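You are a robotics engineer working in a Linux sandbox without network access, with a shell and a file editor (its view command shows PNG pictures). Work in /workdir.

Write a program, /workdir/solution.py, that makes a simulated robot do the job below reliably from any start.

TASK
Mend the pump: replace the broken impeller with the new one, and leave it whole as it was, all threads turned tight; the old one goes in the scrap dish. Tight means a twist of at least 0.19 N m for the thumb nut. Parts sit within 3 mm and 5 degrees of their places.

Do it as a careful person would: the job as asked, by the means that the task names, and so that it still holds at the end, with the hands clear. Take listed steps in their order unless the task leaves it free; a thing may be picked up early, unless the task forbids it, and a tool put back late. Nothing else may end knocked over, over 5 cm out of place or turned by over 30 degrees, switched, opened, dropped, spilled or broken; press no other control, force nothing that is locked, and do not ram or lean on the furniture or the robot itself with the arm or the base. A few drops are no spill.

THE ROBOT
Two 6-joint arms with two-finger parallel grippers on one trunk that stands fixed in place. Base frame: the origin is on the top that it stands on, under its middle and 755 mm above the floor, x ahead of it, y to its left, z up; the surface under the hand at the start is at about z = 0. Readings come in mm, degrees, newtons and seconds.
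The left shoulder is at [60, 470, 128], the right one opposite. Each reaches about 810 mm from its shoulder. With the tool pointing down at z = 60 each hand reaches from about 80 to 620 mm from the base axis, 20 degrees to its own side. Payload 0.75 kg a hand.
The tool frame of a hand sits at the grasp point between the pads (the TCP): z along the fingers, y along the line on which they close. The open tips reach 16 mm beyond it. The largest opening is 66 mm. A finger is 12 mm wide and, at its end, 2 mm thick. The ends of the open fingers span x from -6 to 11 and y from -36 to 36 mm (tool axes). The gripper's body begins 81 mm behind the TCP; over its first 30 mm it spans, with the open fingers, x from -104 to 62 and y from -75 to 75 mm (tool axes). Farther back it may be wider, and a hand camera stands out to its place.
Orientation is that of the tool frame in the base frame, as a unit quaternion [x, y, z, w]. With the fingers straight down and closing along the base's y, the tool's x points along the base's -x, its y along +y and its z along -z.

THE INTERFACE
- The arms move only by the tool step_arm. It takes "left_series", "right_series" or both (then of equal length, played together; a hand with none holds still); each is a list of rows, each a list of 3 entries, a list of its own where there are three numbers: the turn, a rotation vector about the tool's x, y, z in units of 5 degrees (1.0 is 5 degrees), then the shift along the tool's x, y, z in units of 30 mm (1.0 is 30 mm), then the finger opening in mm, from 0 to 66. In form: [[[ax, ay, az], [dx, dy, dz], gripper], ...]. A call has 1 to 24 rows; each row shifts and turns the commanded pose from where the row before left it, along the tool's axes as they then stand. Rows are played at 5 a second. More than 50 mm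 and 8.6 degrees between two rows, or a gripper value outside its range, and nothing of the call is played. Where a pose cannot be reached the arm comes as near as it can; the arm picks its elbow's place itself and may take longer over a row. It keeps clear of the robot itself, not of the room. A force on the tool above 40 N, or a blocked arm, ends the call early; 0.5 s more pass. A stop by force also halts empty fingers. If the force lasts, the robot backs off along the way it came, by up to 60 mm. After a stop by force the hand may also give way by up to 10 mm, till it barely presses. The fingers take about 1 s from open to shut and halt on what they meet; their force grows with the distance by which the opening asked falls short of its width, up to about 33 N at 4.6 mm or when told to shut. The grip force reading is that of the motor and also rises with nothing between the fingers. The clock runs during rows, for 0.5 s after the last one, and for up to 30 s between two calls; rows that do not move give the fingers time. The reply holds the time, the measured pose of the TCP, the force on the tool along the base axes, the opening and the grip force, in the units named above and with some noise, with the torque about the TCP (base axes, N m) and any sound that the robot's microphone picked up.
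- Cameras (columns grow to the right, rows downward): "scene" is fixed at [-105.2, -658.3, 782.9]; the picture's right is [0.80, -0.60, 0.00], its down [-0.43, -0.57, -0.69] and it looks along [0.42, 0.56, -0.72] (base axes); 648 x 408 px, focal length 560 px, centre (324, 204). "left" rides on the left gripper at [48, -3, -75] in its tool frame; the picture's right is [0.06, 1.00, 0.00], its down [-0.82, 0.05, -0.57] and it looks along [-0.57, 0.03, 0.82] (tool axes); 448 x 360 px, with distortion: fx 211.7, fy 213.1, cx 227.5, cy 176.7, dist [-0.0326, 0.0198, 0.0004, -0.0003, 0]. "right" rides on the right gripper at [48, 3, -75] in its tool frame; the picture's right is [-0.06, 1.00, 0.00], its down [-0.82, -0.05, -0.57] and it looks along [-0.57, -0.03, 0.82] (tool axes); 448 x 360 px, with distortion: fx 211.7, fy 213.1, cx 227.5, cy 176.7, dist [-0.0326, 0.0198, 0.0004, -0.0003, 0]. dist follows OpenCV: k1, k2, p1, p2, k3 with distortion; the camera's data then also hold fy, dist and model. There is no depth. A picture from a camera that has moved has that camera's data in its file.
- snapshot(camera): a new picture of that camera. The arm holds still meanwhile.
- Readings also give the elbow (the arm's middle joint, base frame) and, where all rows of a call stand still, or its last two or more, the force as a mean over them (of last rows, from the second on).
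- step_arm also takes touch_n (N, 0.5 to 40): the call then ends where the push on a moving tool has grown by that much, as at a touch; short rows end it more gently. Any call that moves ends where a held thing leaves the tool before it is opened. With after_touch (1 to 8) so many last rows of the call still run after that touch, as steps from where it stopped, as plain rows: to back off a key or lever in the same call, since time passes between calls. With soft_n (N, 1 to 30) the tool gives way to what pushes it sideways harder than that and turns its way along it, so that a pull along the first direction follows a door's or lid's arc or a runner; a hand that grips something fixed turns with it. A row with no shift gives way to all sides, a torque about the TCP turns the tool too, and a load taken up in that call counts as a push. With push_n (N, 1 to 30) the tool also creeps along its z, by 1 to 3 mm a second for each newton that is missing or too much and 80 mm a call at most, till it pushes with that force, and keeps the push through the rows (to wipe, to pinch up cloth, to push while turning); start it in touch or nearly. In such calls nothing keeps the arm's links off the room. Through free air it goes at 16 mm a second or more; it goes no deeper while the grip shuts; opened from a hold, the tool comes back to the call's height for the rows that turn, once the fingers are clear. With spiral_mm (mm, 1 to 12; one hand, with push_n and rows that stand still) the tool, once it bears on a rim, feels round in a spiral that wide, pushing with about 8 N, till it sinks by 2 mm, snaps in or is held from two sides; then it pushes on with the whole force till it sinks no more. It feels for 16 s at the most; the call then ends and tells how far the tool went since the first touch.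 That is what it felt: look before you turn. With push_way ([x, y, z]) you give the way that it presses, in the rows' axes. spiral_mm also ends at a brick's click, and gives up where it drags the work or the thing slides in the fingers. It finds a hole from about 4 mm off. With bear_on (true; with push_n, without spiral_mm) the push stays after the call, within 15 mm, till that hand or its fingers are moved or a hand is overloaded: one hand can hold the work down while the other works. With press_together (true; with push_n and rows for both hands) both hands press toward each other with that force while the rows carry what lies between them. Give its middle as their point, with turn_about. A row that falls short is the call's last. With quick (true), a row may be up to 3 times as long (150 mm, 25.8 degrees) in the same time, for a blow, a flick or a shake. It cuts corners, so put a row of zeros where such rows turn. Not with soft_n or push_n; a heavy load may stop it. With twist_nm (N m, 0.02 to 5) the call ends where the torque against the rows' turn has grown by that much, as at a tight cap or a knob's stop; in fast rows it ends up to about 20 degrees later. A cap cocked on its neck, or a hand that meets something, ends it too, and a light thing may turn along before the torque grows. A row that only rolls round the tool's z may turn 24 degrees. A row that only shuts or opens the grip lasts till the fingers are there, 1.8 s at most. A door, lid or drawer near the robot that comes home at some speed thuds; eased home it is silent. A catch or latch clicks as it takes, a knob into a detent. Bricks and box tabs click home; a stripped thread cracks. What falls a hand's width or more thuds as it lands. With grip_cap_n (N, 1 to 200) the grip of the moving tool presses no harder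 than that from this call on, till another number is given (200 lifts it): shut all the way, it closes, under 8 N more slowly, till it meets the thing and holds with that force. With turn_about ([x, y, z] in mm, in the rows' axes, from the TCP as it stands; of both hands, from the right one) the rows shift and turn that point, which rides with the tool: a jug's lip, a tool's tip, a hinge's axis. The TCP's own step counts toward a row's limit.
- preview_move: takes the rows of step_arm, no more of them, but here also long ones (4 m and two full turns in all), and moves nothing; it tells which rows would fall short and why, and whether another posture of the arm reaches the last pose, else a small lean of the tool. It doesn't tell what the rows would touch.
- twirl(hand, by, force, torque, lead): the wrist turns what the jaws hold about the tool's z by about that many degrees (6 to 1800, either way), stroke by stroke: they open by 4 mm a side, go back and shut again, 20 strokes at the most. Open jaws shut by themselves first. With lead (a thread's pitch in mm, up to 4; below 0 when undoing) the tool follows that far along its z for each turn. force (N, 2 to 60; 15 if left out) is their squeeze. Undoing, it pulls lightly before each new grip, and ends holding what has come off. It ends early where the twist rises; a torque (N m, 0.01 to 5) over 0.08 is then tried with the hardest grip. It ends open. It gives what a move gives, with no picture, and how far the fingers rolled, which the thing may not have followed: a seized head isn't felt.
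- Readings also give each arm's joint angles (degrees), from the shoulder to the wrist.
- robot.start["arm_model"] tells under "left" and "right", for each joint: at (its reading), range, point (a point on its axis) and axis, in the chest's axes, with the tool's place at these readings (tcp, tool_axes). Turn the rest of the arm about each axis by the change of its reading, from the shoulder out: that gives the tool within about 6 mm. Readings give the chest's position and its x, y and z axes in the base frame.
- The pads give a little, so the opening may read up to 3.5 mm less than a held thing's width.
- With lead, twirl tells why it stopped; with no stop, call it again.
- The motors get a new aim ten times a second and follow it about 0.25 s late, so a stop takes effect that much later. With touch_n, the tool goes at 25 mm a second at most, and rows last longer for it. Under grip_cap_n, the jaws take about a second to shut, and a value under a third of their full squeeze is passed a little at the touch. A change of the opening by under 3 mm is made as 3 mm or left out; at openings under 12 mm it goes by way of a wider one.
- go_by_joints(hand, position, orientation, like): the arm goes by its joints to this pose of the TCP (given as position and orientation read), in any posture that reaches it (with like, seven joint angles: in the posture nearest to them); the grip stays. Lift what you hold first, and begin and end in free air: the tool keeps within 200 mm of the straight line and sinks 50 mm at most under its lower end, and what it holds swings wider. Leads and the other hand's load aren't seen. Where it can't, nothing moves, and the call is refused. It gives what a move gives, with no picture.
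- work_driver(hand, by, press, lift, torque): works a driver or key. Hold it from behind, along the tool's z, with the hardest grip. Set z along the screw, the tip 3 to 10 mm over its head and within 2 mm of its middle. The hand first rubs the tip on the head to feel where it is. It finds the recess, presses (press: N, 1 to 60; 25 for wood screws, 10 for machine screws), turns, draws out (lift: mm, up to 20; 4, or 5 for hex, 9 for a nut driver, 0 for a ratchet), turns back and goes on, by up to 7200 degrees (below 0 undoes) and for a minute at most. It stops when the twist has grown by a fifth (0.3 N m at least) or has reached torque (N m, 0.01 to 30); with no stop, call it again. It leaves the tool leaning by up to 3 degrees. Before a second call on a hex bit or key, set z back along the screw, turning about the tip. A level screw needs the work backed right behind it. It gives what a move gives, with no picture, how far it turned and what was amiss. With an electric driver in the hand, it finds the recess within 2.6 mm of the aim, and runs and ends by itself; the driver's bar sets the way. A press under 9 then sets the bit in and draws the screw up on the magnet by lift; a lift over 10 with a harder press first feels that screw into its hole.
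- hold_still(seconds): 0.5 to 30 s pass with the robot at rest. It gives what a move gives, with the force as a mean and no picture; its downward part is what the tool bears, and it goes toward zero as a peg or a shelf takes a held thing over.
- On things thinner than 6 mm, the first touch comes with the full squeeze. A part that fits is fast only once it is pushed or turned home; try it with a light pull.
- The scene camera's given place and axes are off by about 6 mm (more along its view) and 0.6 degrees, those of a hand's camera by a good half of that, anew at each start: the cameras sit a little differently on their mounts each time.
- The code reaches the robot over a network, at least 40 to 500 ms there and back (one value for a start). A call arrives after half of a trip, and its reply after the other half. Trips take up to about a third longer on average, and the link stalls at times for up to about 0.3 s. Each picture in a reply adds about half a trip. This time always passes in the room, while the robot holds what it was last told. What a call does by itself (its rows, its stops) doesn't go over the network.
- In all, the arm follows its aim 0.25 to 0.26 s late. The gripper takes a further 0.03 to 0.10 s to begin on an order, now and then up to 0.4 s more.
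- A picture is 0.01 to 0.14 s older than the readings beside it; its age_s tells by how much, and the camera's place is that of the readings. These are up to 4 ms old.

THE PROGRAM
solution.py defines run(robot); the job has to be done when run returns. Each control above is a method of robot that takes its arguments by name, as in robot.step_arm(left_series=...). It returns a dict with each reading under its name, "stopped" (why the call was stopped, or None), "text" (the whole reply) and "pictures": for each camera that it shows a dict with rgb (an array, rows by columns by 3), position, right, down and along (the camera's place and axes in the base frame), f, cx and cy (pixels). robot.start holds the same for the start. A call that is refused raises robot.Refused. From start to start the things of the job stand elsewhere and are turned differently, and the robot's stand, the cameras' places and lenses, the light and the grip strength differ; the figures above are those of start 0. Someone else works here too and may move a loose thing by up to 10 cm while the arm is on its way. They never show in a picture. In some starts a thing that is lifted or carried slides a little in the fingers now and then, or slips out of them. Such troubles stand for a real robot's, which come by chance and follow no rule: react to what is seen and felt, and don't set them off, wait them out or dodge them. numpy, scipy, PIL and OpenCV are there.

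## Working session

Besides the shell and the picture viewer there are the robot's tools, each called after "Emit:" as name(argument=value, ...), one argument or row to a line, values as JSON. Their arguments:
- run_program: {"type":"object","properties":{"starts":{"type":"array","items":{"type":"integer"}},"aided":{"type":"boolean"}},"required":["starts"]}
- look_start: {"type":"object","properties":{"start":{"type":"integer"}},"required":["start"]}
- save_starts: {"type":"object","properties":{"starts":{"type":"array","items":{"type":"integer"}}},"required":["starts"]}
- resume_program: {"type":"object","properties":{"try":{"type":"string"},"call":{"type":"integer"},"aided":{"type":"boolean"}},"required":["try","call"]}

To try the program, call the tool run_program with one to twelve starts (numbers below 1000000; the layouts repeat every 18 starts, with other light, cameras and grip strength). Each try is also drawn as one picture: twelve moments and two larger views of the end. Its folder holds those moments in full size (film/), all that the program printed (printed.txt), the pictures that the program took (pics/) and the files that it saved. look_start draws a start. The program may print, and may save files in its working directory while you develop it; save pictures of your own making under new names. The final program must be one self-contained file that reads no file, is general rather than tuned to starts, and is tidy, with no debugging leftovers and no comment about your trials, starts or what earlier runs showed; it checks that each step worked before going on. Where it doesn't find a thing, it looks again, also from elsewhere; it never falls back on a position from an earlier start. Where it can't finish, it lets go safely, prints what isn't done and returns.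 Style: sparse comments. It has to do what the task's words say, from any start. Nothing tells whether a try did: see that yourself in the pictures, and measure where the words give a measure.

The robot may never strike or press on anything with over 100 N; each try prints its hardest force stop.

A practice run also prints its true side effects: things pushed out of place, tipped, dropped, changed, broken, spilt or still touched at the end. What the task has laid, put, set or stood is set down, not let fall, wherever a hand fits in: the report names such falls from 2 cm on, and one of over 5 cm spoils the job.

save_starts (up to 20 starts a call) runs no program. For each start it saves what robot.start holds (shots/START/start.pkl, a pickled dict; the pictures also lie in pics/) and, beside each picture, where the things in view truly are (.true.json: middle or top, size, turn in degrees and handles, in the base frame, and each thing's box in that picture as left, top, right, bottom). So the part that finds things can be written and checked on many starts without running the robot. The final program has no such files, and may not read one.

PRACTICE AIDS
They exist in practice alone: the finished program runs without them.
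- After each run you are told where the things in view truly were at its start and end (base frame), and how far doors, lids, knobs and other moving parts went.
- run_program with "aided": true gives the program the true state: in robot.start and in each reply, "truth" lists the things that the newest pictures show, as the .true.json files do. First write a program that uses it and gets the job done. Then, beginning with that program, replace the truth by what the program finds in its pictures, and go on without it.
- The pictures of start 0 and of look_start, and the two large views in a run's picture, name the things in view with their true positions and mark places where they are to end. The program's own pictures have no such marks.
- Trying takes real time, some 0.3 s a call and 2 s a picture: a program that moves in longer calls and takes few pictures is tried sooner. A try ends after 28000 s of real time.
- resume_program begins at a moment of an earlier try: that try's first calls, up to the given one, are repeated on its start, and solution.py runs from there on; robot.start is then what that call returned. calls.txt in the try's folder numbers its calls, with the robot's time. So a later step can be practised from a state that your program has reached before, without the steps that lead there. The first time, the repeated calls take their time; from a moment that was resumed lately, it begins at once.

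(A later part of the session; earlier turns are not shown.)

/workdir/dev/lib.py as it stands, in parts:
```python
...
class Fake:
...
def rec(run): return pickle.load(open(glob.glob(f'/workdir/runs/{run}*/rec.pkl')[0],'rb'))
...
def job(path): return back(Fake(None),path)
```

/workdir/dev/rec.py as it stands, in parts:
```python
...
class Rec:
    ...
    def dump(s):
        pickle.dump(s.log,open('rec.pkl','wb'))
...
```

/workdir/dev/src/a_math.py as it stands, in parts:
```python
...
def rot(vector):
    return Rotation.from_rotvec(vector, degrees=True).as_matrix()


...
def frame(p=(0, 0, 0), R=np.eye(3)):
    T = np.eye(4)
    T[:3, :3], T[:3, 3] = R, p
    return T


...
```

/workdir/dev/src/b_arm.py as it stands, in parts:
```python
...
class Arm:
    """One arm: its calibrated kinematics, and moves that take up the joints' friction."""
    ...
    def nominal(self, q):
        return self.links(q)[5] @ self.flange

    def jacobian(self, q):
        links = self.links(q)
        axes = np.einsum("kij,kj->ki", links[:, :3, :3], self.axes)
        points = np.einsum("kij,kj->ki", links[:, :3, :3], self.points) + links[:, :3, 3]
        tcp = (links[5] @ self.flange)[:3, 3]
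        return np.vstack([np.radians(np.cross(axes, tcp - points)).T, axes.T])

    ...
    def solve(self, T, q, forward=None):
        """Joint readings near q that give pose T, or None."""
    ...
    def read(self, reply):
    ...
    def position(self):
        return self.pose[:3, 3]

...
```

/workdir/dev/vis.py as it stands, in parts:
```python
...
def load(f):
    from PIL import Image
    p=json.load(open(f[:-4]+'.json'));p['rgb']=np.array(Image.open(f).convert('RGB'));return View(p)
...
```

```bash
cd /workdir/runs; awk '/CHECKPOINT 2 /,/CHECKPOINT 9 /' 016_start0/log.txt | cut -c1-260; echo; awk '/CHECKPOINT 2 /,0' 016_start1/log.txt | sed 's/right joints allow a turn about the tool.s z of: \[[^]]*\]//' | grep -v " twist " | cut -c1-260
```

```text
=== CHECKPOINT 2 call 59 time 95.4 take a thumb nut off
61 101 r pump 449 0.95 [0.03 -0.09 0.12 -0.2 -0.06 0.09] |Fz -2 Tz 0.05 w 66.0
73 114 r settled 7 [0.22 0.1 0.55 0.19 -0.22 -0.09] |Fz -2 Tz 0.02 w 36.1
74 115 r take thumb nut [0.26 0.23 21.45] |Fz 0 Tz 0.03 w 22.4
102 176 r take thumb nut [-0.32 0.25 23.87] |Fz 1 Tz 0.0 w 22.7
104 181 r park thumb nut [105. -245. 0.] |Fz -9 Tz 0.03 w 22.2
107 188 r in hand thumb nut 34 0.73 [-1.5 -0.1 0 0 0 0.] 34 0.72 [-1.1 -0.2 -0.5 0.2 0.4 0.] |Fz 6 Tz 0.0 w 22.2
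112 196 r sunk 12.0 [1.04 1.72 -7.19 0.73 -0.3 0.04] |Fz 37 Tz 0.09 w 22.2
=== CHECKPOINT 3 call 115 time 199.9 take a thumb nut off
117 205 r pump 437 0.96 [0.65 -0.31 -0.07 -0.04 0.01 -0.11] |Fz -5 Tz 0.0 w 66.0
128 217 r settled 7 [-0.54 -0.27 -0.51 0.73 -0.29 0.05] |Fz -2 Tz 0.02 w 36.1
129 218 r take thumb nut [-0.03 -0.43 22.51] |Fz -0 Tz -0.06 w 22.7
159 282 r take thumb nut [0.83 -0.42 20.2] |Fz -0 Tz 0.01 w 22.2
161 287 r park thumb nut [345. -255. 0.] |Fz -8 Tz -0.01 w 22.2
165 300 r in hand thumb nut 44 0.92 [-0.9 -0.2 0 0 -0.1 0.] 48 0.98 [-0.6 -0.1 -0.8 -0.5 -1.8 0.] |Fz 5 Tz 0.03 w 22.2
168 305 r sunk 4.0 [1.48 0.33 -0.51 0.43 -0.63 -0.17] |Fz 20 Tz 0.19 w 22.2
=== CHECKPOINT 4 call 171 time 308.1 take a thumb nut off
173 313 r pump 417 0.93 [-0.08 0.07 0.07 0.08 0.03 -0.05] |Fz -3 Tz 0.04 w 66.0
178 320 r take thumb nut [0.55 -0.16 22.57] |Fz -5 Tz -0.03 w 22.2
214 388 r take thumb nut [-0.63 0.74 21.73] |Fz 3 Tz -0.05 w 22.7
216 393 r park thumb nut [35. -100 0.] |Fz -9 Tz -0.03 w 22.2
219 400 r in hand thumb nut 26 0.54 [-0.5 0 0 0 0 -0.] 31 0.63 [-0.9 0 1.2 -0.5 3.3 -0.] |Fz 5 Tz -0.02 w 22.2
222 407 r sunk 4.0 [-2.21 8.48 7.71 2.46 0.26 -0.45] |Fz 26 Tz 0.07 w 22.0
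=== CHECKPOINT 5 call 225 time 410.9 take the housing off
227 414 r pump 462 0.94 [0.18 -0.36 -0.04 0.13 -0.09 -0.04] |Fz -5 Tz 0.07 w 66.0
236 424 r take housing [2.45 0.02 65.06] |Fz -1 Tz -0.01 w 29.0
237 428 r park housing [385. -485. 0.] |Fz -7 Tz 0.0 w 29.0
239 432 r in hand housing 264 0.84 [0.4 -0.2 -0.1 0 0.1 0.1] 269 0.85 [0.4 -0.2 -0.2 0.1 0 0.1] |Fz -1 Tz -0.05 w 29.0
242 438 r sunk 4.0 [-0.96 -2.81 -0.83 -0.18 -0.41 -0.45] |Fz 13 Tz 0.02 w 29.0
=== CHECKPOINT 6 call 245 time 441.8 take the shaft cap off
247 446 l pump 209 0.8 [-5.15 -0.45 0.34 0.3 0.58 0.18] 81.28 |Fz -4 Tz -0.19 w 66.0
249 448 l pump 261 0.8 [-0.26 0.64 0.3 -0.13 0.03 -0.] 80.8 |Fz -0 Tz -0.32 w 66.0
258 460 l sunk 8.0 [0.44 -2.55 -3.58 -0.63 0.35 0.47] |Fz 11 Tz -0.26 w 0.0
259 461 l pressed [2.14 -6.63 -3.76 -2.07 0.22 0.98] |Fz 16 Tz -0.36 w 0.0
261 466 r pump 303 0.75 [-0.05 -0.39 0.13 -0.05 0.03 0.29] |Fz -5 Tz 0.01 w 66.0
266 472 r take shaft cap [2.8 0.45 18.54] |Fz -3 Tz -0.04 w 14.3
268 477 r pulled mot 230 -112 52 -80 0; imp 304 140 16 155 0; hou 384 -482 34 -113 0; cap 229 -113 117 -80 0; nut 107 -243 8 -52 0; nut 348 -250 8 -94 0; nut 36 -82 11 -8 50; imp 230 -112 66 -80 0 |Fz -8 Tz -0.03 w 14.1
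273 478 r park shaft cap [45. -215. 0.] |Fz -8 Tz -0.01 w 14.1
276 497 r in hand shaft cap 15 0.54 [-0.5 -0.2 0 0 0 0.] 27 1.0 [-1.8 -0.3 3. -0.2 -2.1 0.] |Fz 7 Tz 0.01 w 14.1
280 503 r sunk 8.0 [-2.87 0.45 -3.46 0 -0.02 -0.32] |Fz 32 Tz 0.08 w 14.1
=== CHECKPOINT 7 call 283 time 506.9 put the broken impeller in the scrap dish
285 510 r dish [0.66 0.78] |Fz -7 Tz -0.05 w 66.0
287 513 r pump 362 0.89 [-0.24 0.4 -0.27 -0.13 0.13 -0.4] |Fz -4 Tz -0.05 w 66.0
287 513 r vanes -1.5 |Fz -4 Tz -0.05 w 66.0
293 520 r take broken impeller [2.17 0.62 22.11] |Fz -0 Tz 0.0 w 16.1
296 527 r in hand broken impeller 46 0.81 [-0.5 -0.5 0 -0.1 0.1 0.] 58 0.97 [-0.3 -0.3 -0.5 -1.7 -0.3 -0.1] |Fz 1 Tz -0.07 w 15.8
299 533 r sunk 4.0 [-1.96 -0.59 0.32 -0.11 -0.25 -0.67] |Fz 16 Tz -0.12 w 15.6
=== CHECKPOINT 8 call 302 time 536.1 bring the new impeller within reach
302 488 l relay [180 40 6.] -524.06 |Fz -9 Tz 0.03 w 66.0
304 540 l found new impeller 103 0.97 [-0.16 0.01 0.21 -0.01 -0.02 0.35] |Fz -1 Tz -0.01 w 66.0
315 552 l settled 7 [-0.41 1.15 0.76 -0.11 0.01 -0.01] |Fz 0 Tz 0.0 w 56.1
316 554 l take new impeller [3.35 0.82 22.24] |Fz 1 Tz -0.05 w 40.5
319 560 l in hand new impeller 86 0.76 [0 -0.3 0 0 -0.2 -0.1] 89 0.8 [-0.6 -0.2 1. 0.5 -0.9 0.3] |Fz -2 Tz 0.06 w 40.5
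321 564 l sunk 0.0 [-1.58 0.09 5.38 0.03 0.25 -0.33] |Fz 16 Tz -0.14 w 40.5
=== CHECKPOINT 9 call 325 time 571.9 fit the new impeller

=== CHECKPOINT 2 call 60 time 109.7 take a thumb nut off
62 115 r pump 452 0.92 [0.13 -0.06 0.29 -0.32 -0.12 0.16] |Fz -6 Tz 0.07 w 66.1
74 130 r take thumb nut [-0.06 0.12 22.3] |Fz 0 Tz 0.01 w 23.4
108 202 r take thumb nut [-0.57 -0.46 22.23] |Fz 0 Tz 0.04 w 22.4
110 208 r park thumb nut [165. -135. 0.] |Fz -8 Tz 0.01 w 22.0
113 216 r in hand thumb nut 30 0.65 [0.2 -0.5 0 0 0 -0.] 34 0.73 [0.6 -0.5 -0.8 -0.2 -2.1 -0.] |Fz 5 Tz -0.06 w 22.0
116 221 r sunk 4.0 [0.04 0.11 0.09 -0.03 0.07 0.08] |Fz 26 Tz -0.03 w 22.0
=== CHECKPOINT 3 call 119 time 225.2 take a thumb nut off
122 235 r pump 429 0.89 [0.62 -0.34 -0.05 0 0.03 -0.13] |Fz -5 Tz 0.06 w 66.1
128 243 r take thumb nut [0.04 0.18 21.27] |Fz 4 Tz -0.05 w 22.0
156 307 r take thumb nut [-0.16 0.47 22.21] |Fz 5 Tz -0.01 w 22.4
158 312 r park thumb nut [355. -265. 0.] |Fz -7 Tz 0.0 w 22.4
161 320 r in hand thumb nut 44 0.94 [-0.1 -0.6 0 0 -0.1 0.] 46 0.95 [-0.3 -0.5 -0.1 -0.2 -1.7 0.] |Fz 6 Tz 0.06 w 22.4
164 326 r sunk 4.0 [-0.88 -1.25 0.49 -0.13 0.14 0.03] |Fz 22 Tz 0.05 w 22.0
=== CHECKPOINT 4 call 167 time 330.0 take a thumb nut off
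169 335 r pump 423 0.89 [0 0.4 -0.04 0.09 0 -0.31] |Fz -5 Tz 0.01 w 66.1
178 347 r take thumb nut [-0.14 -0.02 21.29] |Fz 0 Tz -0.02 w 22.8
206 411 r take thumb nut [-0.46 0.15 21.02] |Fz 1 Tz 0.11 w 22.8
208 417 r park thumb nut [150 -200 0.] |Fz -7 Tz 0.02 w 22.4
211 424 r in hand thumb nut 33 0.71 [0.2 -0.6 0 0 -0.1 0.] 36 0.77 [0.5 -0.6 -0.7 -0.2 -1.5 0.] |Fz 1 Tz -0.03 w 22.4
214 430 r sunk 4.0 [-1.45 0.96 -0.57 -0.12 -0.08 -0.15] |Fz 26 Tz -0.05 w 22.0
=== CHECKPOINT 5 call 217 time 434.4 take the housing off
219 437 r pump 450 0.92 [0.28 -0.2 0.14 0.16 0.06 0.21] |Fz -6 Tz 0.01 w 66.1
230 452 r take housing [2.52 -0.29 65.21] |Fz 1 Tz -0.01 w 29.0
231 456 r park housing [350 -485. 0.] |Fz -8 Tz 0.05 w 29.0
233 460 r in hand housing 280 0.9 [-0.6 -0.6 -0.1 0.1 0 0.1] 280 0.9 [-0.6 -0.6 -0.2 0.1 0 0.2] |Fz 6 Tz -0.09 w 29.0
236 467 r sunk 4.0 [-1.61 0.3 1.45 -0.13 -0.33 -0.23] |Fz 29 Tz -0.2 w 29.0
=== CHECKPOINT 6 call 239 time 470.7 take the shaft cap off
241 475 l pump 182 0.76 [22.25 -2.07 -2.62 1.56 -0.17 -0.3] 84.67 |Fz -2 Tz -0.32 w 66.1
243 477 l pump 221 0.72 [0.35 0.37 -0.01 -0.32 -0.12 -0.03] 86.38 |Fz -1 Tz -0.26 w 66.1
254 493 l sunk 8.0 [1.26 -1.33 -2.73 -0.74 -0.08 0.17] |Fz 13 Tz -0.17 w 0.0
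255 495 l pressed [3.68 -5.02 -3.06 -2.25 -0.24 0.76] |Fz 16 Tz -0.24 w 0.0
257 500 r pump 313 0.71 [0.08 -0.03 -0.26 0.06 -0.1 0.28] |Fz -6 Tz 0.07 w 66.1
267 513 r take shaft cap [3.35 0.01 18.14] |Fz 1 Tz -0.01 w 14.7
269 518 r pulled mot 356 -94 52 -84 0; imp 292 149 16 -147 0; hou 358 -493 34 -114 0; cap 358 -94 114 -85 0; nut 182 -140 8 -58 0; nut 369 -275 8 -96 0; nut 163 -204 8 -61 0; imp 356 -94 66 -84 0 |Fz -7 Tz -0.01 w 14.7
274 520 r park shaft cap [400 -315. 0.] |Fz -7 Tz 0.07 w 14.7
276 534 r in hand shaft cap 26 0.9 [-0.5 -0.6 0 0 -0.1 0.] 29 1.0 [-1.6 -0.5 2.1 0 -0.8 -0.] |Fz 6 Tz -0.04 w 14.7
279 540 r sunk 4.0 [1.04 0.1 0.2 0.09 -0.36 -0.39] |Fz 24 Tz -0.07 w 14.7
=== CHECKPOINT 7 call 282 time 543.7 put the broken impeller in the scrap dish
284 547 r dish [1.12 1.27] |Fz -7 Tz 0.0 w 65.8
286 550 r pump 356 0.81 [0.11 -0.08 -0.1 -0.01 0.16 -0.15] |Fz -5 Tz 0.01 w 65.8
286 550 r vanes 0.0 |Fz -5 Tz 0.01 w 65.8
293 560 r take broken impeller [1.97 0.56 23.5] |Fz -0 Tz -0.02 w 15.7
296 566 r in hand broken impeller 57 0.98 [0 -1.1 0 0 0 1.3] 58 0.98 [0.4 -1. -0.6 -0.8 -0.1 1.4] |Fz -1 Tz 0.01 w 15.4
299 572 r sunk 4.0 [-0.56 1.97 0.61 0.13 0.11 -0.57] |Fz 32 Tz -0.31 w 15.4
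=== CHECKPOINT 8 call 302 time 576.7 bring the new impeller within reach
302 529 l relay [190 50 6.] -535.91 |Fz -8 Tz 0.02 w 65.5
304 581 l found new impeller 91 0.95 [0.02 0.01 -0.07 0 -0.04 -0.24] |Fz -0 Tz 0.07 w 65.5
311 591 l take new impeller [3.22 0.42 21.88] |Fz 0 Tz 0.01 w 40.2
314 595 l in hand new impeller 71 0.71 [0.5 -0.1 0 -0.1 0 0.7] 72 0.7 [-0.1 -0.1 0.8 -0.5 -0.3 0.6] |Fz -1 Tz 0.05 w 40.2
318 603 l sunk 8.0 [0.35 -1.07 -1.98 -0.41 -0.21 -0.01] |Fz 26 Tz -0.05 w 40.2
=== CHECKPOINT 9 call 322 time 612.5 fit the new impeller
324 616 r found new impeller 86 0.92 [-24.45 0.67 2.75 0.03 0.06 1.27] |Fz -4 Tz -0.05 w 66.1
326 618 r found new impeller 86 0.91 [-0.29 0.2 -0.42 -0.04 -0.07 -0.14] |Fz 0 Tz 0.01 w 66.1
334 628 r settled 6 [0.34 -0.61 0.13 0.64 -0.58 0.17] |Fz -3 Tz -0.06 w 56.0
343 639 r settled 7 [-1.45 -0.89 -2.44 0.16 -0.48 0.21] |Fz 8 Tz -0.01 w 55.6
344 640 r take new impeller [3.59 1. 25.46] |Fz 10 Tz -0.08 w 40.2
347 646 r pump 243 0.9 [-0.1 -0.16 -0.26 -0.08 0.01 -0.07] |Fz 0 Tz 0.05 w 40.2
347 646 r in hand new impeller 86 0.96 [-0.9 -0.6 0 0.1 0 -0.5] 86 0.97 [-0.8 -0.6 -0.3 0.3 -0.5 -0.5] |Fz 0 Tz 0.05 w 40.2
357 658 r settled 7 [0.1 0.62 -0.42 0.29 -0.49 0.21] |Fz -4 Tz 0.06 w 40.2
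358 661 r dipped [0 0.] [-0.68 0.03 -11.89 -2.01 0.37] |Fz 1 Tz -0.04 w 40.2
361 665 r sunk 4.0 [0.31 0.13 0.98 -0.01 0.25 -0.24] |Fz 21 Tz -0.06 w 40.2
366 671 r pump 373 0.85 [-0.15 0.04 0.29 0 -0.06 -0.03] |Fz 0 Tz 0.02 w 66.1
366 671 r over seat new impeller (48, 0.77, array([-0.01, 0.01, 1.63, 0 , 0 , -0.])) |Fz 0 Tz 0.02 w 66.1
367 671 r truth mot 356 -94 52 -84 0; imp 357 -94 66 95 0; hou 358 -493 34 -114 0; cap 414 -324 7 13 0; nut 182 -140 8 -58 0; nut 369 -275 8 -96 0; nut 163 -204 8 -61 0; imp 243 -299 14 -92 0 |Fz 0 Tz 0.02 w 66.1
=== CHECKPOINT 10 call 367 time 671.3 fit the shaft cap
369 675 r found shaft cap 39 0.93 [-0.38 0.05 -0.8 0.01 -0.01 0.01] |Fz 6 Tz -0.1 w 66.1
375 684 r take shaft cap [3.06 -0.17 17.75] |Fz 0 Tz -0.04 w 14.7
378 689 r pump 304 0.89 [0.11 -0.16 -0.25 0.04 0 -0.02] |Fz -4 Tz 0.04 w 14.7
378 689 r in hand shaft cap 18 0.74 [-0.5 -0.6 0 0 0 0.] 20 0.74 [-1. -0.7 0.8 -0.3 -1.4 0.] |Fz -4 Tz 0.04 w 14.7
388 702 r settled 7 [-0.2 0.5 0.35 0.33 -0.47 0.36] |Fz -4 Tz 0.04 w 14.7
389 704 r dipped [0 0.] [0.57 -0.24 -7.41 -0.83 0.81] |Fz 3 Tz -0.02 w 14.7
390 706 r STOP None |Fz 13 Tz -0.01 w 14.7
390 706 r pushed 10 [0.98 0.11 -0.51 -0.71 0.82]  | heard: snap |Fz 13 Tz -0.01 w 14.7
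391 708 r STOP None |Fz 25 Tz -0.01 w 14.7
391 708 r pushed 20 [1.04 0.09 -0.64 -0.35 0.49]  |Fz 25 Tz -0.01 w 14.7
392 710 r STOP None |Fz 36 Tz -0.03 w 14.0
392 710 r pushed 28 [2.07 0.41 -3.44 0.01 0.27]  |Fz 36 Tz -0.03 w 14.0
398 717 r pump 376 0.84 [0.26 0.11 0.32 -0.02 0.09 -0.] |Fz 1 Tz 0.06 w 66.1
398 717 r over seat shaft cap (32, 0.91, array([0 , 0 , 0.36, 0 , 0 , 0.])) |Fz 1 Tz 0.06 w 66.1
399 717 r truth mot 356 -94 52 -84 0; imp 357 -94 66 95 0; hou 358 -493 34 -114 0; cap 356 -94 83 -16 0; nut 182 -140 8 -58 0; nut 369 -275 8 -96 0; nut 163 -204 8 -61 0; imp 243 -299 14 -92 0 |Fz 1 Tz 0.06 w 66.1
=== CHECKPOINT 11 call 399 time 717.2 fit the housing
401 722 r found housing 258 0.97 [-0.08 0.88 0.63 0 -0.02 0.01] |Fz -0 Tz -0.02 w 66.1
406 730 r take housing [3.02 -0.73 66.5] |Fz -2 Tz -0.03 w 29.0
409 737 r pump 149 0.79 [-0.01 0.18 -0.29 0.09 0.12 -0.2] |Fz -10 Tz 0.02 w 29.0
409 737 r in hand housing 172 0.57 [1. -0.5 0.2 -0.1 -0.3 -0.4] 182 0.62 [1. -0.6 0.9 -0.2 0 -0.3] |Fz -10 Tz 0.02 w 29.0
417 749 r dipped [0 0.] [-0.7 -0.66 -15.7 -1.51 1.04] |Fz -4 Tz 0.09 w 29.0
420 754 r sunk 4.0 [0.36 0.22 1.43 0.25 -0.18 0.04] |Fz 22 Tz -0.03 w 29.0
425 759 r pump 442 0.91 [0.24 0.26 0.6 -0.17 0.01 0.22] |Fz 3 Tz -0.02 w 66.1
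425 759 r over seat housing (254, 0.98, array([-0.01, 0.04, 0.44, -0.07, 0.02, -0.02])) |Fz 3 Tz -0.02 w 66.1
426 759 r truth mot 356 -94 52 -84 0; imp 357 -94 66 95 0; hou 355 -94 90 -84 0; nut 182 -140 8 -58 0; nut 369 -275 8 -96 0; nut 163 -204 8 -61 0; imp 243 -299 14 -92 0 |Fz 3 Tz -0.02 w 66.1
=== CHECKPOINT 12 call 426 time 759.3 turn a thumb nut tight
428 764 r found thumb nut 38 0.73 [-0.41 -0.61 0.13 0 0 -0.] |Fz 6 Tz -0.04 w 66.1
434 772 r take thumb nut [0 -0.7 21.16] |Fz -1 Tz -0.08 w 23.8
438 781 r pump 302 0.86 [-0.13 -0.4 -0.79 0.12 -0.06 -0.09] |Fz -6 Tz -0.02 w 23.8
438 781 r in hand thumb nut 30 0.61 [-1.2 -0.6 0 0 0 -0.] 35 0.71 [-3.4 -0.7 3.2 -0.2 4.9 -0.] |Fz -6 Tz -0.02 w 23.8
446 793 r dipped [0 0.] [0.2 0.27 -0.88 -0.49 -0.36] |Fz 9 Tz 0.06 w 23.8
448 797 r stroke 0 169.24  nut 410 -90 109 93 0; nut 369 -275 8 -96 0; nut 163 -204 8 -61 0 |Fz 8 Tz 0.01 w 23.1
456 812 r stroke 1 169.43  nut 386 -96 110 -146 0; nut 369 -275 8 -96 0; nut 163 -204 8 -61 0 |Fz -1 Tz 0.0 w 18.9
463 823 r STOP stopped in row 5 (right hand): the torque grew by the amount asked; the commanded pose is now the measured one |Fz 4 Tz -0.02 w 18.9
463 823 r stroke 2 -96.93  | stopped in row 5 (right hand): the torque grew by the amount asked; the commanded pose is now the measured one |Fz 4 Tz -0.02 w 18.9
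475 835 r pump 227 0.63 [83.07 8.21 0.68 0.15 0.1 -20.76] |Fz 3 Tz -0.03 w 66.1
477 838 r pump 288 0.6 [-0.42 0.87 -0.47 0.01 -0.07 0.39] |Fz -8 Tz 0.01 w 66.1
477 838 r over seat thumb nut None |Fz -8 Tz 0.01 w 66.1
478 838 r truth mot 439 -87 52 75 0; imp 439 -87 66 -106 0; hou 442 -88 90 75 0; nut 389 -74 110 116 0; nut 369 -275 8 -96 0; nut 163 -204 8 -61 0; imp 243 -299 14 -92 0 |Fz -8 Tz 0.01 w 66.1
=== CHECKPOINT 13 call 478 time 837.7 turn a thumb nut tight
480 843 r found thumb nut 51 1.0 [-0.27 0.31 0.39 0.01 0 -0.] |Fz -2 Tz 0.06 w 66.1
490 856 r settled 6 [-0.52 0.21 0.76 0 0.03 -0.04] |Fz -2 Tz 0.09 w 36.0
491 857 r take thumb nut [0.32 0.47 21.24] |Fz 1 Tz 0.07 w 23.8
495 866 r pump 173 0.52 [0.17 -0.2 0.3 -0.34 -0.06 0.21] |Fz -8 Tz 0.03 w 23.8
495 866 r in hand thumb nut 30 0.61 [0.2 -0.6 0 0 0 0.] 30 0.62 [-1.2 -0.7 1.9 -0.1 0.8 0.] |Fz -8 Tz 0.03 w 23.8
505 879 r settled 7 [-1.16 -0.88 -1.63 0.04 0.09 0.02] |Fz -6 Tz -0.07 w 23.8
506 882 r dipped [0 0.] [0.85 -0.45 -16.54 -1.78 -1.04] |Fz -2 Tz -0.05 w 23.8
508 886 r stroke 0 169.8  nut 389 -74 110 116 0; nut 432 -37 95 111 2; nut 163 -204 8 -61 0 |Fz -4 Tz 0.02 w 23.8
516 900 r stroke 1 169.11  nut 389 -74 110 116 0; nut 418 -49 68 133 90; nut 163 -204 8 -61 0 |Fz -7 Tz 0.0 w 18.5
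523 913 r stroke 2 168.92  |Fz 3 Tz -0.01 w 18.5
530 926 r stroke 3 169.36  |Fz 5 Tz 0.01 w 18.5
537 940 r stroke 4 168.9  |Fz -6 Tz 0.03 w 18.5
542 948 r take thumb nut [0.38 -0.54 22.92] |Fz -1 Tz -0.02 w 0.0
544 954 r stroke 5 169.62  |Fz 5 Tz 0.01 w 36.0
550 963 r take thumb nut [0.11 0.08 16.41] |Fz -7 Tz 0.03 w 0.0
552 968 r stroke 6 169.34  |Fz 0 Tz 0.03 w 36.0
558 978 r take thumb nut [0.1 0.08 16.31] |Fz -7 Tz 0.03 w 0.0
560 983 r stroke 7 168.73  |Fz -1 Tz 0.06 w 36.0
563 990 r take thumb nut [-0.22 -1.04 20.32] |Fz 4 Tz 0.0 w 0.0
565 995 r stroke 8 168.81  |Fz -6 Tz -0.03 w 36.0
571 1004 r take thumb nut [-0.48 -0.63 14.91] |Fz -1 Tz -0.03 w 0.0
573 1010 r stroke 9 168.71  |Fz -7 Tz 0.04 w 36.0
577 1016 r take thumb nut [0.79 -0.65 22.49] |Fz -1 Tz 0.0 w 0.0
Traceback (most recent call last):
 File "solution.py", line 1380, in run
 if first<=k<UPTO: keep(job,k); step()
 ~~~~^^
 File "solution.py", line 1336, in fit_nut
 self.let_go_on_pump(nut, 34)
 ~~~~~~~~~~~~~~~~~~~^^^^^^^^^
 File "solution.py", line 1277, in let_go_on_pump
 hand.rise(40)
 ~~~~~~~~~^^^^
 File "solution.py", line 228, in rise
 return self.move(shifted(self.pose, UP * by), pace)
 ~~~~~~~~~^^^^^^^^^^^^^^^^^^^^^^^^^^^^^^^^^^^
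 File "solution.py", line 220, in move
 steps = self.path(T, pace, turn, over)
 File "solution.py", line 207, in path
 raise Trouble("a place is out of reach")
<run_path>.Trouble: a place is out of reach
```

```bash
cd /workdir/runs; awk '/CHECKPOINT 2 /,0' 016_start2/log.txt | cut -c1-260; cat 016_start2/printed.txt | head -30
```

```text
=== CHECKPOINT 2 call 61 time 103.3 take a thumb nut off
63 109 r pump 411 0.92 [0.23 -0.1 0 -0.21 0.07 0.11] |Fz -5 Tz 0.0 w 65.9
69 116 r take thumb nut [0 0.66 21.41] |Fz 1 Tz -0.02 w 22.8
100 180 r take thumb nut [-0.3 -0.07 22.25] |Fz -0 Tz -0.04 w 22.3
102 186 r park thumb nut [365. -305. 0.] |Fz -7 Tz -0.06 w 22.3
105 194 r in hand thumb nut 41 0.91 [0.9 -0.3 0 0 0.1 0.] 41 0.91 [1.1 -0.3 0.3 -0.3 1.5 0.] |Fz 6 Tz 0.07 w 22.1
108 199 r sunk 4.0 [-0.88 -0.88 -0.74 -0.11 -0.08 0.07] |Fz 26 Tz 0.01 w 22.1
=== CHECKPOINT 3 call 111 time 202.5 take a thumb nut off
113 207 r pump 422 0.92 [0.07 0.24 0.05 0.01 0.02 0.08] |Fz -3 Tz 0.05 w 65.9
126 222 r settled 7 [-0.33 -0.57 1.07 -0.19 0.26 0.03] |Fz 2 Tz -0.04 w 36.0
127 223 r take thumb nut [-0.75 -0.2 20.92] |Fz 0 Tz -0.02 w 23.8
160 289 r take thumb nut [-1.67 -0.02 23.08] |Fz 1 Tz 0.0 w 23.8
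162 295 r park thumb nut [160 -240 0.] |Fz -7 Tz 0.0 w 23.7
165 302 r in hand thumb nut 29 0.6 [-0.6 -0.3 0 0 0 -0.] 30 0.62 [0.3 -0.4 -1.2 0.1 -0.1 0.] |Fz 6 Tz 0.07 w 23.7
170 311 r STOP stopped in row 6 (right hand): the force on the tool passed its limit at 40 N (the readings are from after the stop); the commanded pose is now the measured one |Fz 3 Tz -0.02 w 23.7
170 311 r sunk 12.0 [-0.9 3.06 -6.48 0.66 -0.43 -0.47] |Fz 3 Tz -0.02 w 23.7
=== CHECKPOINT 4 call 173 time 314.7 take a thumb nut off
176 321 r pump 406 0.92 [-0.09 -0.12 0.05 0 0.04 0.08] |Fz -5 Tz 0.05 w 65.7
181 328 r take thumb nut [-0.45 -0.21 21.45] |Fz -6 Tz -0.05 w 23.7
210 389 r take thumb nut [-0.12 -0.63 22.5] |Fz 1 Tz -0.01 w 23.8
212 395 r park thumb nut [90 -235. 0.] |Fz -7 Tz 0.01 w 23.8
215 402 r in hand thumb nut 32 0.67 [-0.2 -0.3 0 0 0 -0.] 30 0.64 [-1.3 -0.4 1.6 0 0 -0.] |Fz 6 Tz 0.14 w 23.8
220 411 r STOP stopped in row 6 (right hand): the force on the tool passed its limit at 45 N (the readings are from after the stop); the commanded pose is now the measured one |Fz 2 Tz 0.0 w 23.7
220 411 r sunk 12.0 [0.87 1.65 -5.4 0.35 -0.09 -0.2] |Fz 2 Tz 0.0 w 23.7
=== CHECKPOINT 5 call 223 time 414.3 take the housing off
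226 418 r pump 450 0.94 [0.35 -0.08 0.23 0.13 -0.13 0.38] |Fz -5 Tz 0.0 w 65.7
234 428 r take housing [1.89 1.21 65.68] |Fz 1 Tz -0.04 w 29.1
235 432 r park housing [430 -515. 0.] |Fz -9 Tz -0.05 w 29.1
236 436 r STOP stopped in row 13 (right hand): the held thing left the tool; the commanded pose is now the measured one |Fz 2 Tz 0.02 w 0.0
Traceback (most recent call last):
 File "solution.py", line 1380, in run
 if first<=k<UPTO: keep(job,k); step()
 ~~~~^^
 File "solution.py", line 1146, in remove_housing
 self.park(HOUSING)
 ~~~~~~~~~^^^^^^^^^
 File "solution.py", line 1103, in park
 self.set_down(self.right, place, self.right.swing(place) - 20)
 ~~~~~~~~~~~~~^^^^^^^^^^^^^^^^^^^^^^^^^^^^^^^^^^^^^^^^^^^^^^^^^
 File "solution.py", line 1088, in set_down
 self.travel(hand, self.pose_for(hand, position + UP * 45, heading))
 ~~~~~~~~~~~^^^^^^^^^^^^^^^^^^^^^^^^^^^^^^^^^^^^^^^^^^^^^^^^^^^^^^^^
 File "solution.py", line 850, in travel
 if hand.move(T, over=over):
 ~~~~~~~~~^^^^^^^^^^^^^^
 File "solution.py", line 225, in move
 return self.play(aims + aims[-1:] * rest)
 ~~~~~~~~~^^^^^^^^^^^^^^^^^^^^^^^^^
 File "solution.py", line 191, in play
 return self.send(rows, aim, **options)
 ~~~~~~~~~^^^^^^^^^^^^^^^^^^^^^^
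 File "solution.py", line 672, in send
 raise Slip(f"the {self.load.name} slipped out")
<run_path>.Slip: the housing slipped out

failed
```

```bash
cd /workdir/dev; cat > t26.py <<'E'
from lib import *
run,a,b=sys.argv[1],int(sys.argv[2]),int(sys.argv[3])
L=rec(run); J=job(run+'/12'); h=J.right
for i in range(a,b):
    n,kw,r=L[i]
    if 'right_position' in r:
        h.read(r); print(i,n[:4],len(kw.get('right_series',[])),h.position,round(h.q[5],1),'F',h.force,'T',h.torque,'w',h.width,h.squeeze,r['stopped'] and r['stopped'][:40])
    if 'truth' in r and n=='snapshot':
        print('   ',[(t['name'][:12],t['centre'],t['yaw'],t['tilt']) for t in r['truth'] if 'centre' in t and ('nut' in t['name'] or 'motor' in t['name']) and t['centre'][2]>30])
E
python3 t26.py 016_start1 434 464
```

```text
434 step 1 [ 164.44 -136.35   21.45] -1.1 F [ 3.8 13.5 -0.6] T [-0.01  0.04 -0.08] w 23.8 32.5 None
435 step 5 [ 164.65 -135.31   34.76] -1.1 F [  0.1   1.7 -10.7] T [ 0.37 -0.11  0.03] w 23.8 33.2 None
436 step 24 [344.31 -78.61 158.44] -156.4 F [-10.5 -15.6  -5.7] T [ 0.35 -0.11 -0.02] w 23.8 33.7 None
437 step 2 [352.16 -75.53 157.71] -163.6 F [-12.5 -15.5  -6.4] T [ 0.33 -0.23 -0.02] w 23.8 33.1 None
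    [('drain pump m', [356.0, -94.0, 52.0], -84.0, 0), ('thumb nut', [370.0, -86.0, 144.0], 85.0, 0)]
439 step 8 [393.36 -78.48 132.73] -167.9 F [0.8 1.  5.2] T [-0.36  0.18 -0.04] w 23.8 33.1 None
440 step 3 [392.87 -78.78 124.58] -167.9 F [15.3 16.8  5.3] T [-0.37  0.27 -0.03] w 23.8 33.1 None
441 step 2 [391.18 -78.22 124.76] -167.8 F [ 0.8  1.3 -6.6] T [ 0.37 -0.08  0.01] w 23.8 33.4 None
442 step 2 [391.87 -79.42 125.54] -167.5 F [ 1.8  1.8 -3.3] T [-0.18  0.19  0.  ] w 23.8 33.5 None
443 step 2 [392.58 -78.52 127.56] -167.5 F [-2.4 -3.9 -5.5] T [ 0.1  -0.01  0.  ] w 23.8 33.2 None
444 step 2 [392.58 -78.52 127.76] -167.8 F [-3.6 -2.9 -1. ] T [ 0.14  0.07 -0.03] w 23.8 32.7 None
445 step 2 [392.35 -79.19 127.98] -167.8 F [-13.  -16.2  -4.8] T [ 0.26 -0.34  0.06] w 23.8 33.0 None
446 step 8 [392.56 -78.69 122.75] -167.7 F [-14.4 -17.3   8.7] T [0.43 0.01 0.06] w 23.8 32.9 None
447 step 15 [392.34 -77.93 121.39] 169.2 F [-6.9 -7.3  8.2] T [-0.11  0.41  0.01] w 23.1 32.8 None
    [('drain pump m', [358.0, -94.0, 52.0], -85.0, 0), ('thumb nut', [410.0, -90.0, 109.0], 93.0, 0)]
449 step 1 [392.27 -78.51 113.02] 170.0 F [-2.1 -3.3  3. ] T [-0.17  0.21  0.  ] w 33.9 0.1 None
450 step 15 [400.13 -87.11 111.59] -165.6 F [-3.  -4.5  3.7] T [-1.25 -0.27 -1.02] w 33.6 0.1 None
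451 step 2 [399.03 -87.18 111.2 ] -165.1 F [20.  15.4  1.4] T [-0.49  0.07 -0.07] w 33.2 0.0 None
452 step 2 [398.93 -87.39 111.11] -165.1 F [21.5 16.1  0.5] T [-0.55 -0.06 -0.15] w 33.2 0.1 None
453 step 2 [398.84 -87.37 111.2 ] -165.2 F [22.7 18.5 -1.6] T [-0.58 -0.03 -0.19] w 33.2 0.1 None
454 step 1 [394.15 -82.07 111.34] -164.8 F [23.3 21.7 -3.2] T [-0.65  0.08 -0.3 ] w 19.2 0.1 None
455 step 15 [394.84 -83.53 123.51] 169.4 F [ 6.7  1.1 -1.2] T [ 0.27 -0.07  0.  ] w 18.9 0.1 None
    [('drain pump m', [402.0, -47.0, 52.0], 162.0, 0), ('thumb nut', [386.0, -96.0, 110.0], -146.0, 0)]
457 step 1 [389.86 -78.37 123.79] 170.3 F [12.2 12.1  0.7] T [ 0.16 -0.29  0.05] w 33.9 0.1 None
458 step 15 [392.52 -83.16 127.37] -167.3 F [ 3.2 -0.8  0.5] T [-0.22  0.08 -0.54] w 33.2 0.0 None
459 step 2 [393.13 -82.88 125.53] -166.2 F [ -6.9 -10.7  13.1] T [-0.31  0.28 -0.2 ] w 33.9 0.8 None
460 step 2 [393.13 -82.8  125.42] -166.0 F [ 4.   1.9 21.9] T [-0.21  0.59 -0.33] w 33.9 0.1 None
461 step 2 [393.13 -82.8  125.32] -166.0 F [ -5.7 -10.6  18.5] T [ 0.19  0.2  -0.33] w 33.9 0.8 None
462 step 1 [395.63 -87.91 122.88] -165.9 F [-2.1 -8.4 18.6] T [-0.28  0.19 -0.29] w 19.9 3.7 None
463 step 15 [385.09 -74.33 113.4 ] -96.9 F [8.2 9.3 4.4] T [-0.22  0.26 -0.02] w 18.9 0.0 stopped in row 5 (right hand): the torqu
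```

```bash
cd /workdir/dev; cat t13.py; python3 - <<'E'
from lib import *
L=rec('016_start1'); print(L[0][2]['text'][:200]); print([k for k in L[0][2]]); print(L[446][2]['text']); print(L[438][2]['truth'][:3])
E
```

```text
from lib import *
def trace(L,first,last,side='right'):
    a=Arm(Fake(L[0][2]),side); C=a.nominal(a.q); out=[]
    for i,(name,kw,r) in enumerate(L):
        if name=='go_by_joints' and kw['hand']==side: C=frame(kw['position'],Rotation.from_quat(kw['orientation']).as_matrix()); a.read(r)
        if name!='step_arm' or side+'_series' not in kw: continue
        q0=a.q; p0=a.position
        for t,s,g in kw[side+'_series']: C=C@frame(np.array(s)*30,rot(np.array(t)*5))
        a.read(r); qc=a.solve(C,a.q,a.nominal)
        if r['stopped']: C=a.nominal(a.q)
        if qc is None: continue
        out.append((i,len(kw[side+'_series']),q0,qc,a.q))
        if first<=i<=last: print(i,len(kw[side+'_series']),'set',np.clip(qc-q0,-9,9),'moved',np.clip(a.q-q0,-9,9),'lag',qc-a.q,rz(-a.q[0])@(a.position-p0))
    return out
if __name__=='__main__':
    B=rec('006')[:28]+rec('010')[1:]
    trace(B+rec('012')[1:],264,272); trace(B+rec('011')[1:],264,272)
    o=trace(B,0,0)
    for j in range(5):
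        d=np.array([(x[3][j]-x[2][j],x[4][j]-x[2][j]) for x in o if x[1]==2 and np.abs(x[4]-x[2]).max()<3]); d=d[np.argsort(d[:,0])]
        print(j,' '.join(f'{a:.2f}:{b:.2f}' for a,b in d if abs(a+SAG[j])>.1))
time: 0.0
left_position: [289.6, 19.2, 239.7]
left_orientation: [0.001, 1.0, 0.007, -0.004]
left_contact_force: [-0.6, 0.4, 0.8]
left_ft_torque: [0.06, 0.03, 0.01]
left_grip_width: 66.1
left_gripper_f
['stopped', 'text', 'time', 'left_position', 'left_orientation', 'left_contact_force', 'left_ft_torque', 'left_grip_width', 'left_gripper_force', 'left_joint angles', 'left_elbow', 'right_position', 'right_orientation', 'right_contact_force', 'right_ft_torque', 'right_grip_width', 'right_gripper_force', 'right_joint angles', 'right_elbow', 'chest position', 'chest axes', 'truth', 'pictures', 'arm_model']
time: 793.1
left_position: [345.4, 462.6, 258.5]
left_orientation: [0.018, 1.0, -0.017, -0.004]
left_contact_force: [-0.3, -0.6, 0.2]
left_ft_torque: [-0.01, 0.01, -0.03]
left_grip_width: 66.1
left_gripper_force: 0.1
left_joint angles: [0.1, -13.5, 0.0, 98.8, 2.0, 95.1, -1.9]
left_elbow: [48.1, 470.0, 434.1]
right_position: [410.1, -77.4, 120.8]
right_orientation: [0.946, 0.323, 0.04, 0.013]
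right_contact_force: [-14.4, -17.3, 8.7]
right_ft_torque: [0.43, 0.01, 0.06]
right_grip_width: 23.8
right_gripper_force: 32.9
right_joint angles: [49.6, 33.7, 0.0, 61.0, -3.6, 82.2, -167.8]
right_elbow: [200.1, -304.9, 344.9]
right joints allow a turn about the tool's z of: [340.0, 0.0]
chest position: [-0.0, 0.1, 128.0]
chest axes: [[1.0, 0.0, 0.0002], [0.0, 1.0, 0.0], [-0.0002, 0.0, 1.0]]
[{'name': 'drain pump motor', 'centre': [356.0, -94.0, 52.0], 'size': [150.0, 136.0, 103.0], 'yaw': -84.0, 'tilt': 0, 'foot_top_z': [0.0, 103.0]}, {'name': 'new impeller', 'centre': [357.0, -94.0, 66.0], 'size': [42.0, 42.0, 20.0], 'yaw': 95.0, 'tilt': 0, 'foot_top_z': [56.0, 76.0]}, {'name': 'pump housing', 'centre': [355.0, -94.0, 90.0], 'size': [112.0, 126.0, 68.0], 'yaw': -84.0, 'tilt': 0, 'foot_top_z': [56.0, 124.0]}]
```

```bash
cd /workdir/dev; cat > t27.py <<'E'
from lib import *
def data(run,side='right'):
    L=rec(run); a=Arm(Fake(L[0][2]),side); C=a.nominal(a.q); out=[]; ok=False
    for i,(name,kw,r) in enumerate(L):
        if name=='go_by_joints' and kw['hand']==side: C=frame(kw['position'],Rotation.from_quat(kw['orientation']).as_matrix()); a.read(r); ok=True
        if name!='step_arm' or side+'_series' not in kw: continue
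        q0=a.q; Cs=[]
        for t,s,g in kw[side+'_series']: C=C@frame(np.array(s)*30,rot(np.array(t)*5)); Cs.append(C)
        a.read(r); qc=a.solve(C,a.q,a.nominal)
        if r['stopped'] or 'push_n' in kw: ok=False
        if qc is None or not ok: continue
        J=a.jacobian(a.q); tau=-(np.degrees(J[:3]).T@a.force/1000+J[3:].T@a.torque)
        qs=[a.solve(c,qc,a.nominal) for c in Cs[-5:]]
        if any(x is None for x in qs): continue
        out.append(dict(i=i,n=len(Cs),q0=q0,qc=qc,q=a.q,tau=tau,J=J,z=a.position[2],last=qs[-1]-qs[0],qs=np.array(qs),w=a.width))
    return out
if __name__=='__main__':
  for run in sys.argv[1:]:
    D=data(run); pickle.dump(D,open(f'/tmp/{run}.d','wb')); print(run,len(D))
    lag=np.array([d['qc']-d['q'] for d in D]); tau=np.array([d['tau'] for d in D]); Jz=np.array([d['J'][2] for d in D])
    for j in range(6):
        A=np.c_[lag[:,j],np.ones(len(D)),Jz[:,1],Jz[:,2]]
        x=np.linalg.lstsq(A,tau[:,j])[0]; print(' ',j,'k,c,..',x.round(3),'res',np.std(A@x-tau[:,j]).round(3),'tau pct',np.percentile(tau[:,j],[5,20,50,80,95]),'lag',np.percentile(lag[:,j],[5,20,50,80,95]))
E
python3 t27.py 016_start0 016_start1 016_start2 016_start7
```

```text
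016_start0 484
  0 k,c,.. [0.05 0.49 0.   0.1 ] res 0.329 tau pct [-0.51 -0.28 -0.    0.3   0.52] lag [-0.44 -0.17 -0.    0.14  0.34]
  1 k,c,.. [ 1.32  5.67 -0.57  1.71] res 1.496 tau pct [-2.74 -1.27  0.    1.25  3.55] lag [-2.17 -1.66 -0.61 -0.04  0.89]
  2 k,c,.. [ 0.5   4.29 -0.2   1.01] res 2.475 tau pct [-3.96 -1.71  0.41  2.54  4.48] lag [-1.28 -0.86 -0.44 -0.19  0.41]
  3 k,c,.. [ 0.19  0.02  0.01 -0.01] res 0.175 tau pct [-0.32 -0.14 -0.02  0.12  0.26] lag [-0.26 -0.11  0.01  0.14  0.29]
  4 k,c,.. [-0.09 -1.92  0.03 -0.47] res 1.298 tau pct [-2.22 -0.71  0.16  1.12  2.51] lag [-0.6  -0.26  0.02  0.24  0.51]
  5 k,c,.. [ 0.    0.04 -0.01  0.02] res 0.043 tau pct [-0.07 -0.04 -0.    0.03  0.07] lag [-1.19 -0.67 -0.08  0.44  0.99]
016_start1 456
  0 k,c,.. [1.45 0.26 0.01 0.04] res 0.411 tau pct [-0.62 -0.35 -0.03  0.3   0.68] lag [-0.23 -0.09 -0.02  0.09  0.3 ]
  1 k,c,.. [ 1.3   3.68 -0.29  0.84] res 2.303 tau pct [-3.58 -2.63 -0.09  1.96  4.43] lag [-2.79 -2.35 -1.67 -0.39  0.4 ]
  2 k,c,.. [ 1.78  1.03  0.02 -0.08] res 3.086 tau pct [-5.06 -2.41  0.95  3.91  5.69] lag [-1.31 -0.77 -0.37  0.09  0.79]
  3 k,c,.. [ 0.58  0.14 -0.    0.03] res 0.173 tau pct [-0.27 -0.14 -0.01  0.11  0.26] lag [-0.28 -0.12  0.    0.12  0.23]
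  4 k,c,.. [ 0.16 -2.16 -0.04 -0.46] res 2.366 tau pct [-3.5  -1.27  0.35  2.61  4.66] lag [-0.88 -0.31 -0.01  0.29  0.62]
  5 k,c,.. [ 0.08  0.03  0.01 -0.01] res 0.061 tau pct [-0.08 -0.04 -0.    0.03  0.07] lag [-0.92 -0.51 -0.14  0.29  0.75]
016_start2 174
  0 k,c,.. [0.45 0.58 0.01 0.1 ] res 0.284 tau pct [-0.53 -0.28 -0.07  0.17  0.45] lag [-0.32 -0.21 -0.12  0.02  0.13]
  1 k,c,.. [ 1.37  9.11 -0.33  2.  ] res 1.15 tau pct [-2.46 -1.19  0.32  1.46  2.98] lag [-2.28 -1.75 -0.59 -0.33  0.05]
  2 k,c,.. [ 5.    0.15 -0.28 -0.05] res 1.651 tau pct [-4.05 -1.64  0.36  2.41  3.89] lag [-0.99 -0.65 -0.42 -0.11  0.17]
  3 k,c,.. [ 0.59 -0.3   0.02 -0.07] res 0.148 tau pct [-0.35 -0.21 -0.06  0.09  0.18] lag [-0.21 -0.1   0.01  0.11  0.21]
  4 k,c,.. [-0.38 -3.56  0.1  -0.89] res 1.216 tau pct [-2.26 -0.71  0.02  0.92  2.51] lag [-0.51 -0.14  0.09  0.29  0.48]
  5 k,c,.. [0.03 0.06 0.01 0.  ] res 0.035 tau pct [-0.07 -0.04 -0.01  0.02  0.06] lag [-0.99 -0.43 -0.15  0.17  0.57]
016_start7 437
  0 k,c,.. [ 1.45  0.15 -0.05  0.11] res 0.332 tau pct [-0.49 -0.26 -0.02  0.28  0.55] lag [-0.2  -0.08 -0.01  0.09  0.25]
  1 k,c,.. [ 1.77  3.12 -0.7   1.3 ] res 1.872 tau pct [-3.19 -1.91  0.01  1.55  4.63] lag [-2.52 -2.26 -1.15 -0.16  0.57]
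  2 k,c,.. [ 5.11 -0.38 -0.43  0.12] res 2.114 tau pct [-4.79 -1.77  0.57  3.15  5.35] lag [-1.   -0.62 -0.33 -0.02  0.33]
  3 k,c,.. [ 0.68  0.12 -0.    0.04] res 0.164 tau pct [-0.36 -0.17 -0.01  0.12  0.24] lag [-0.25 -0.11  0.01  0.12  0.21]
  4 k,c,.. [-0.2  -3.08 -0.01 -0.72] res 1.761 tau pct [-2.95 -0.73  0.24  1.88  3.51] lag [-0.63 -0.31 -0.05  0.2   0.42]
  5 k,c,.. [ 0.08  0.08 -0.01  0.03] res 0.052 tau pct [-0.06 -0.03  0.    0.04  0.09] lag [-0.72 -0.33 -0.03  0.29  0.76]
```

```bash
cd /workdir/dev; cat > t28.py <<'E'
from lib import *
for run in sys.argv[1:]:
    D=pickle.load(open(f'/tmp/{run}.d','rb')); print(run)
    for j in range(6):
      for name,sel in (('long',lambda d:d['n']>2 and np.abs(d['qs'][-1]-d['qs'][-2]).max()<0.01),('nudge',lambda d:d['n']==2 and np.abs(d['qs'][-1]-d['qs'][-2]).max()<0.01)):
        R=[]
        for d in D:
            mv=d['q'][j]-d['q0'][j]; last=d['last'][j]
            if not sel(d) or (d['w']<45 and d['z']<125 and name=='long'): continue
            if name=='long' and (abs(last)<0.6 or mv*last<0 or abs(mv)<0.5): continue
            if name=='nudge' and not 0.08<abs(mv)<1.5: continue
            R.append((np.sign(mv),-d['J'][2,1]*57.3/400-1,d['qc'][j]-d['q'][j]))
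        R=np.array(R)
        if len(R)<6: continue
        A=np.c_[np.ones(len(R)),R[:,1],R[:,0],R[:,0]*R[:,1]]
        x=least_squares(lambda x:np.r_[A@x-R[:,2],.1*x[[1,3]]],np.zeros(4),loss='soft_l1',f_scale=.1).x
        print(' ',j,name,len(R),'centre,slope,fric,slope',x,'mad',np.median(np.abs(A@x-R[:,2])).round(2))
E
python3 t28.py 016_start0 016_start1 016_start2 016_start7
```

```text
016_start0
  0 long 38 centre,slope,fric,slope [ 0.05 -0.03  0.12 -0.06] mad 0.16
  0 nudge 33 centre,slope,fric,slope [-0.04  0.9   0.03  0.38] mad 0.09
  1 long 50 centre,slope,fric,slope [-0.84 -0.99  0.94  0.55] mad 0.22
  1 nudge 62 centre,slope,fric,slope [-0.87 -1.2   0.9   0.71] mad 0.25
  2 long 59 centre,slope,fric,slope [-0.52  0.47  0.46 -0.52] mad 0.25
  2 nudge 89 centre,slope,fric,slope [-0.52 -0.48  0.23 -0.75] mad 0.37
  3 nudge 95 centre,slope,fric,slope [0.02 0.03 0.01 0.12] mad 0.1
  4 long 58 centre,slope,fric,slope [ 0.07 -0.16  0.27 -0.04] mad 0.16
  4 nudge 96 centre,slope,fric,slope [ 0.03  0.46  0.09 -0.41] mad 0.14
  5 long 35 centre,slope,fric,slope [ 0.   -0.78  0.16 -1.  ] mad 0.22
  5 nudge 94 centre,slope,fric,slope [-0.1   1.42 -0.11  0.92] mad 0.34
016_start1
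  0 long 37 centre,slope,fric,slope [ 0.01 -0.08  0.19 -0.02] mad 0.1
  0 nudge 9 centre,slope,fric,slope [-0.09  0.63  0.03 -0.56] mad 0.19
  1 long 41 centre,slope,fric,slope [-1.03 -1.83  1.1   0.68] mad 0.2
  1 nudge 76 centre,slope,fric,slope [-1.12 -1.29  1.05  0.03] mad 0.27
  2 long 45 centre,slope,fric,slope [-0.48  0.8   0.43 -0.02] mad 0.26
  2 nudge 114 centre,slope,fric,slope [-0.29 -0.11  0.27 -0.44] mad 0.35
  3 nudge 70 centre,slope,fric,slope [ 0.01  0.04 -0.02  0.06] mad 0.07
  4 long 51 centre,slope,fric,slope [-0.01 -0.11  0.17  0.39] mad 0.16
  4 nudge 117 centre,slope,fric,slope [-0.13  0.35  0.15 -0.67] mad 0.26
  5 long 33 centre,slope,fric,slope [-0.04 -0.32  0.21 -0.46] mad 0.2
  5 nudge 93 centre,slope,fric,slope [-0.39  1.03  0.01 -0.06] mad 0.19
016_start2
  0 long 16 centre,slope,fric,slope [-0.02  0.16  0.13 -0.03] mad 0.07
  0 nudge 9 centre,slope,fric,slope [ 0.11 -1.54  0.09 -0.58] mad 0.07
  1 long 22 centre,slope,fric,slope [-1.   -1.52  0.9   0.55] mad 0.08
  1 nudge 19 centre,slope,fric,slope [-1.32 -1.26  0.65  0.85] mad 0.13
  2 long 26 centre,slope,fric,slope [-0.45 -0.07  0.47  0.02] mad 0.12
  2 nudge 24 centre,slope,fric,slope [-0.42 -0.16  0.28 -0.33] mad 0.15
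  3 nudge 26 centre,slope,fric,slope [ 0.02  0.18  0.04 -0.25] mad 0.06
  4 long 23 centre,slope,fric,slope [-0.    0.1   0.26  0.36] mad 0.11
  4 nudge 29 centre,slope,fric,slope [ 0.1   0.6   0.12 -0.27] mad 0.11
  5 long 15 centre,slope,fric,slope [-0.16 -0.27  0.24  0.03] mad 0.09
  5 nudge 25 centre,slope,fric,slope [-0.16 -0.51 -0.1   0.52] mad 0.11
016_start7
  0 long 39 centre,slope,fric,slope [ 0.02 -0.03  0.15 -0.09] mad 0.08
  0 nudge 13 centre,slope,fric,slope [ 0.01 -0.11 -0.08  0.18] mad 0.05
  1 long 47 centre,slope,fric,slope [-1.11 -1.21  1.05  0.89] mad 0.15
  1 nudge 62 centre,slope,fric,slope [-1.11 -0.9   0.98  0.47] mad 0.15
  2 long 52 centre,slope,fric,slope [-0.42  0.    0.46  0.13] mad 0.16
  2 nudge 88 centre,slope,fric,slope [-0.31 -0.07  0.28 -0.13] mad 0.16
  3 nudge 75 centre,slope,fric,slope [ 0.03 -0.12  0.04 -0.14] mad 0.08
  4 long 58 centre,slope,fric,slope [-0.02  0.25  0.21  0.05] mad 0.16
  4 nudge 98 centre,slope,fric,slope [-0.03 -0.07  0.12 -0.17] mad 0.16
  5 long 36 centre,slope,fric,slope [ 0.01 -0.14  0.22 -0.19] mad 0.07
  5 nudge 72 centre,slope,fric,slope [ 0.03  0.06 -0.05  0.17] mad 0.18
```

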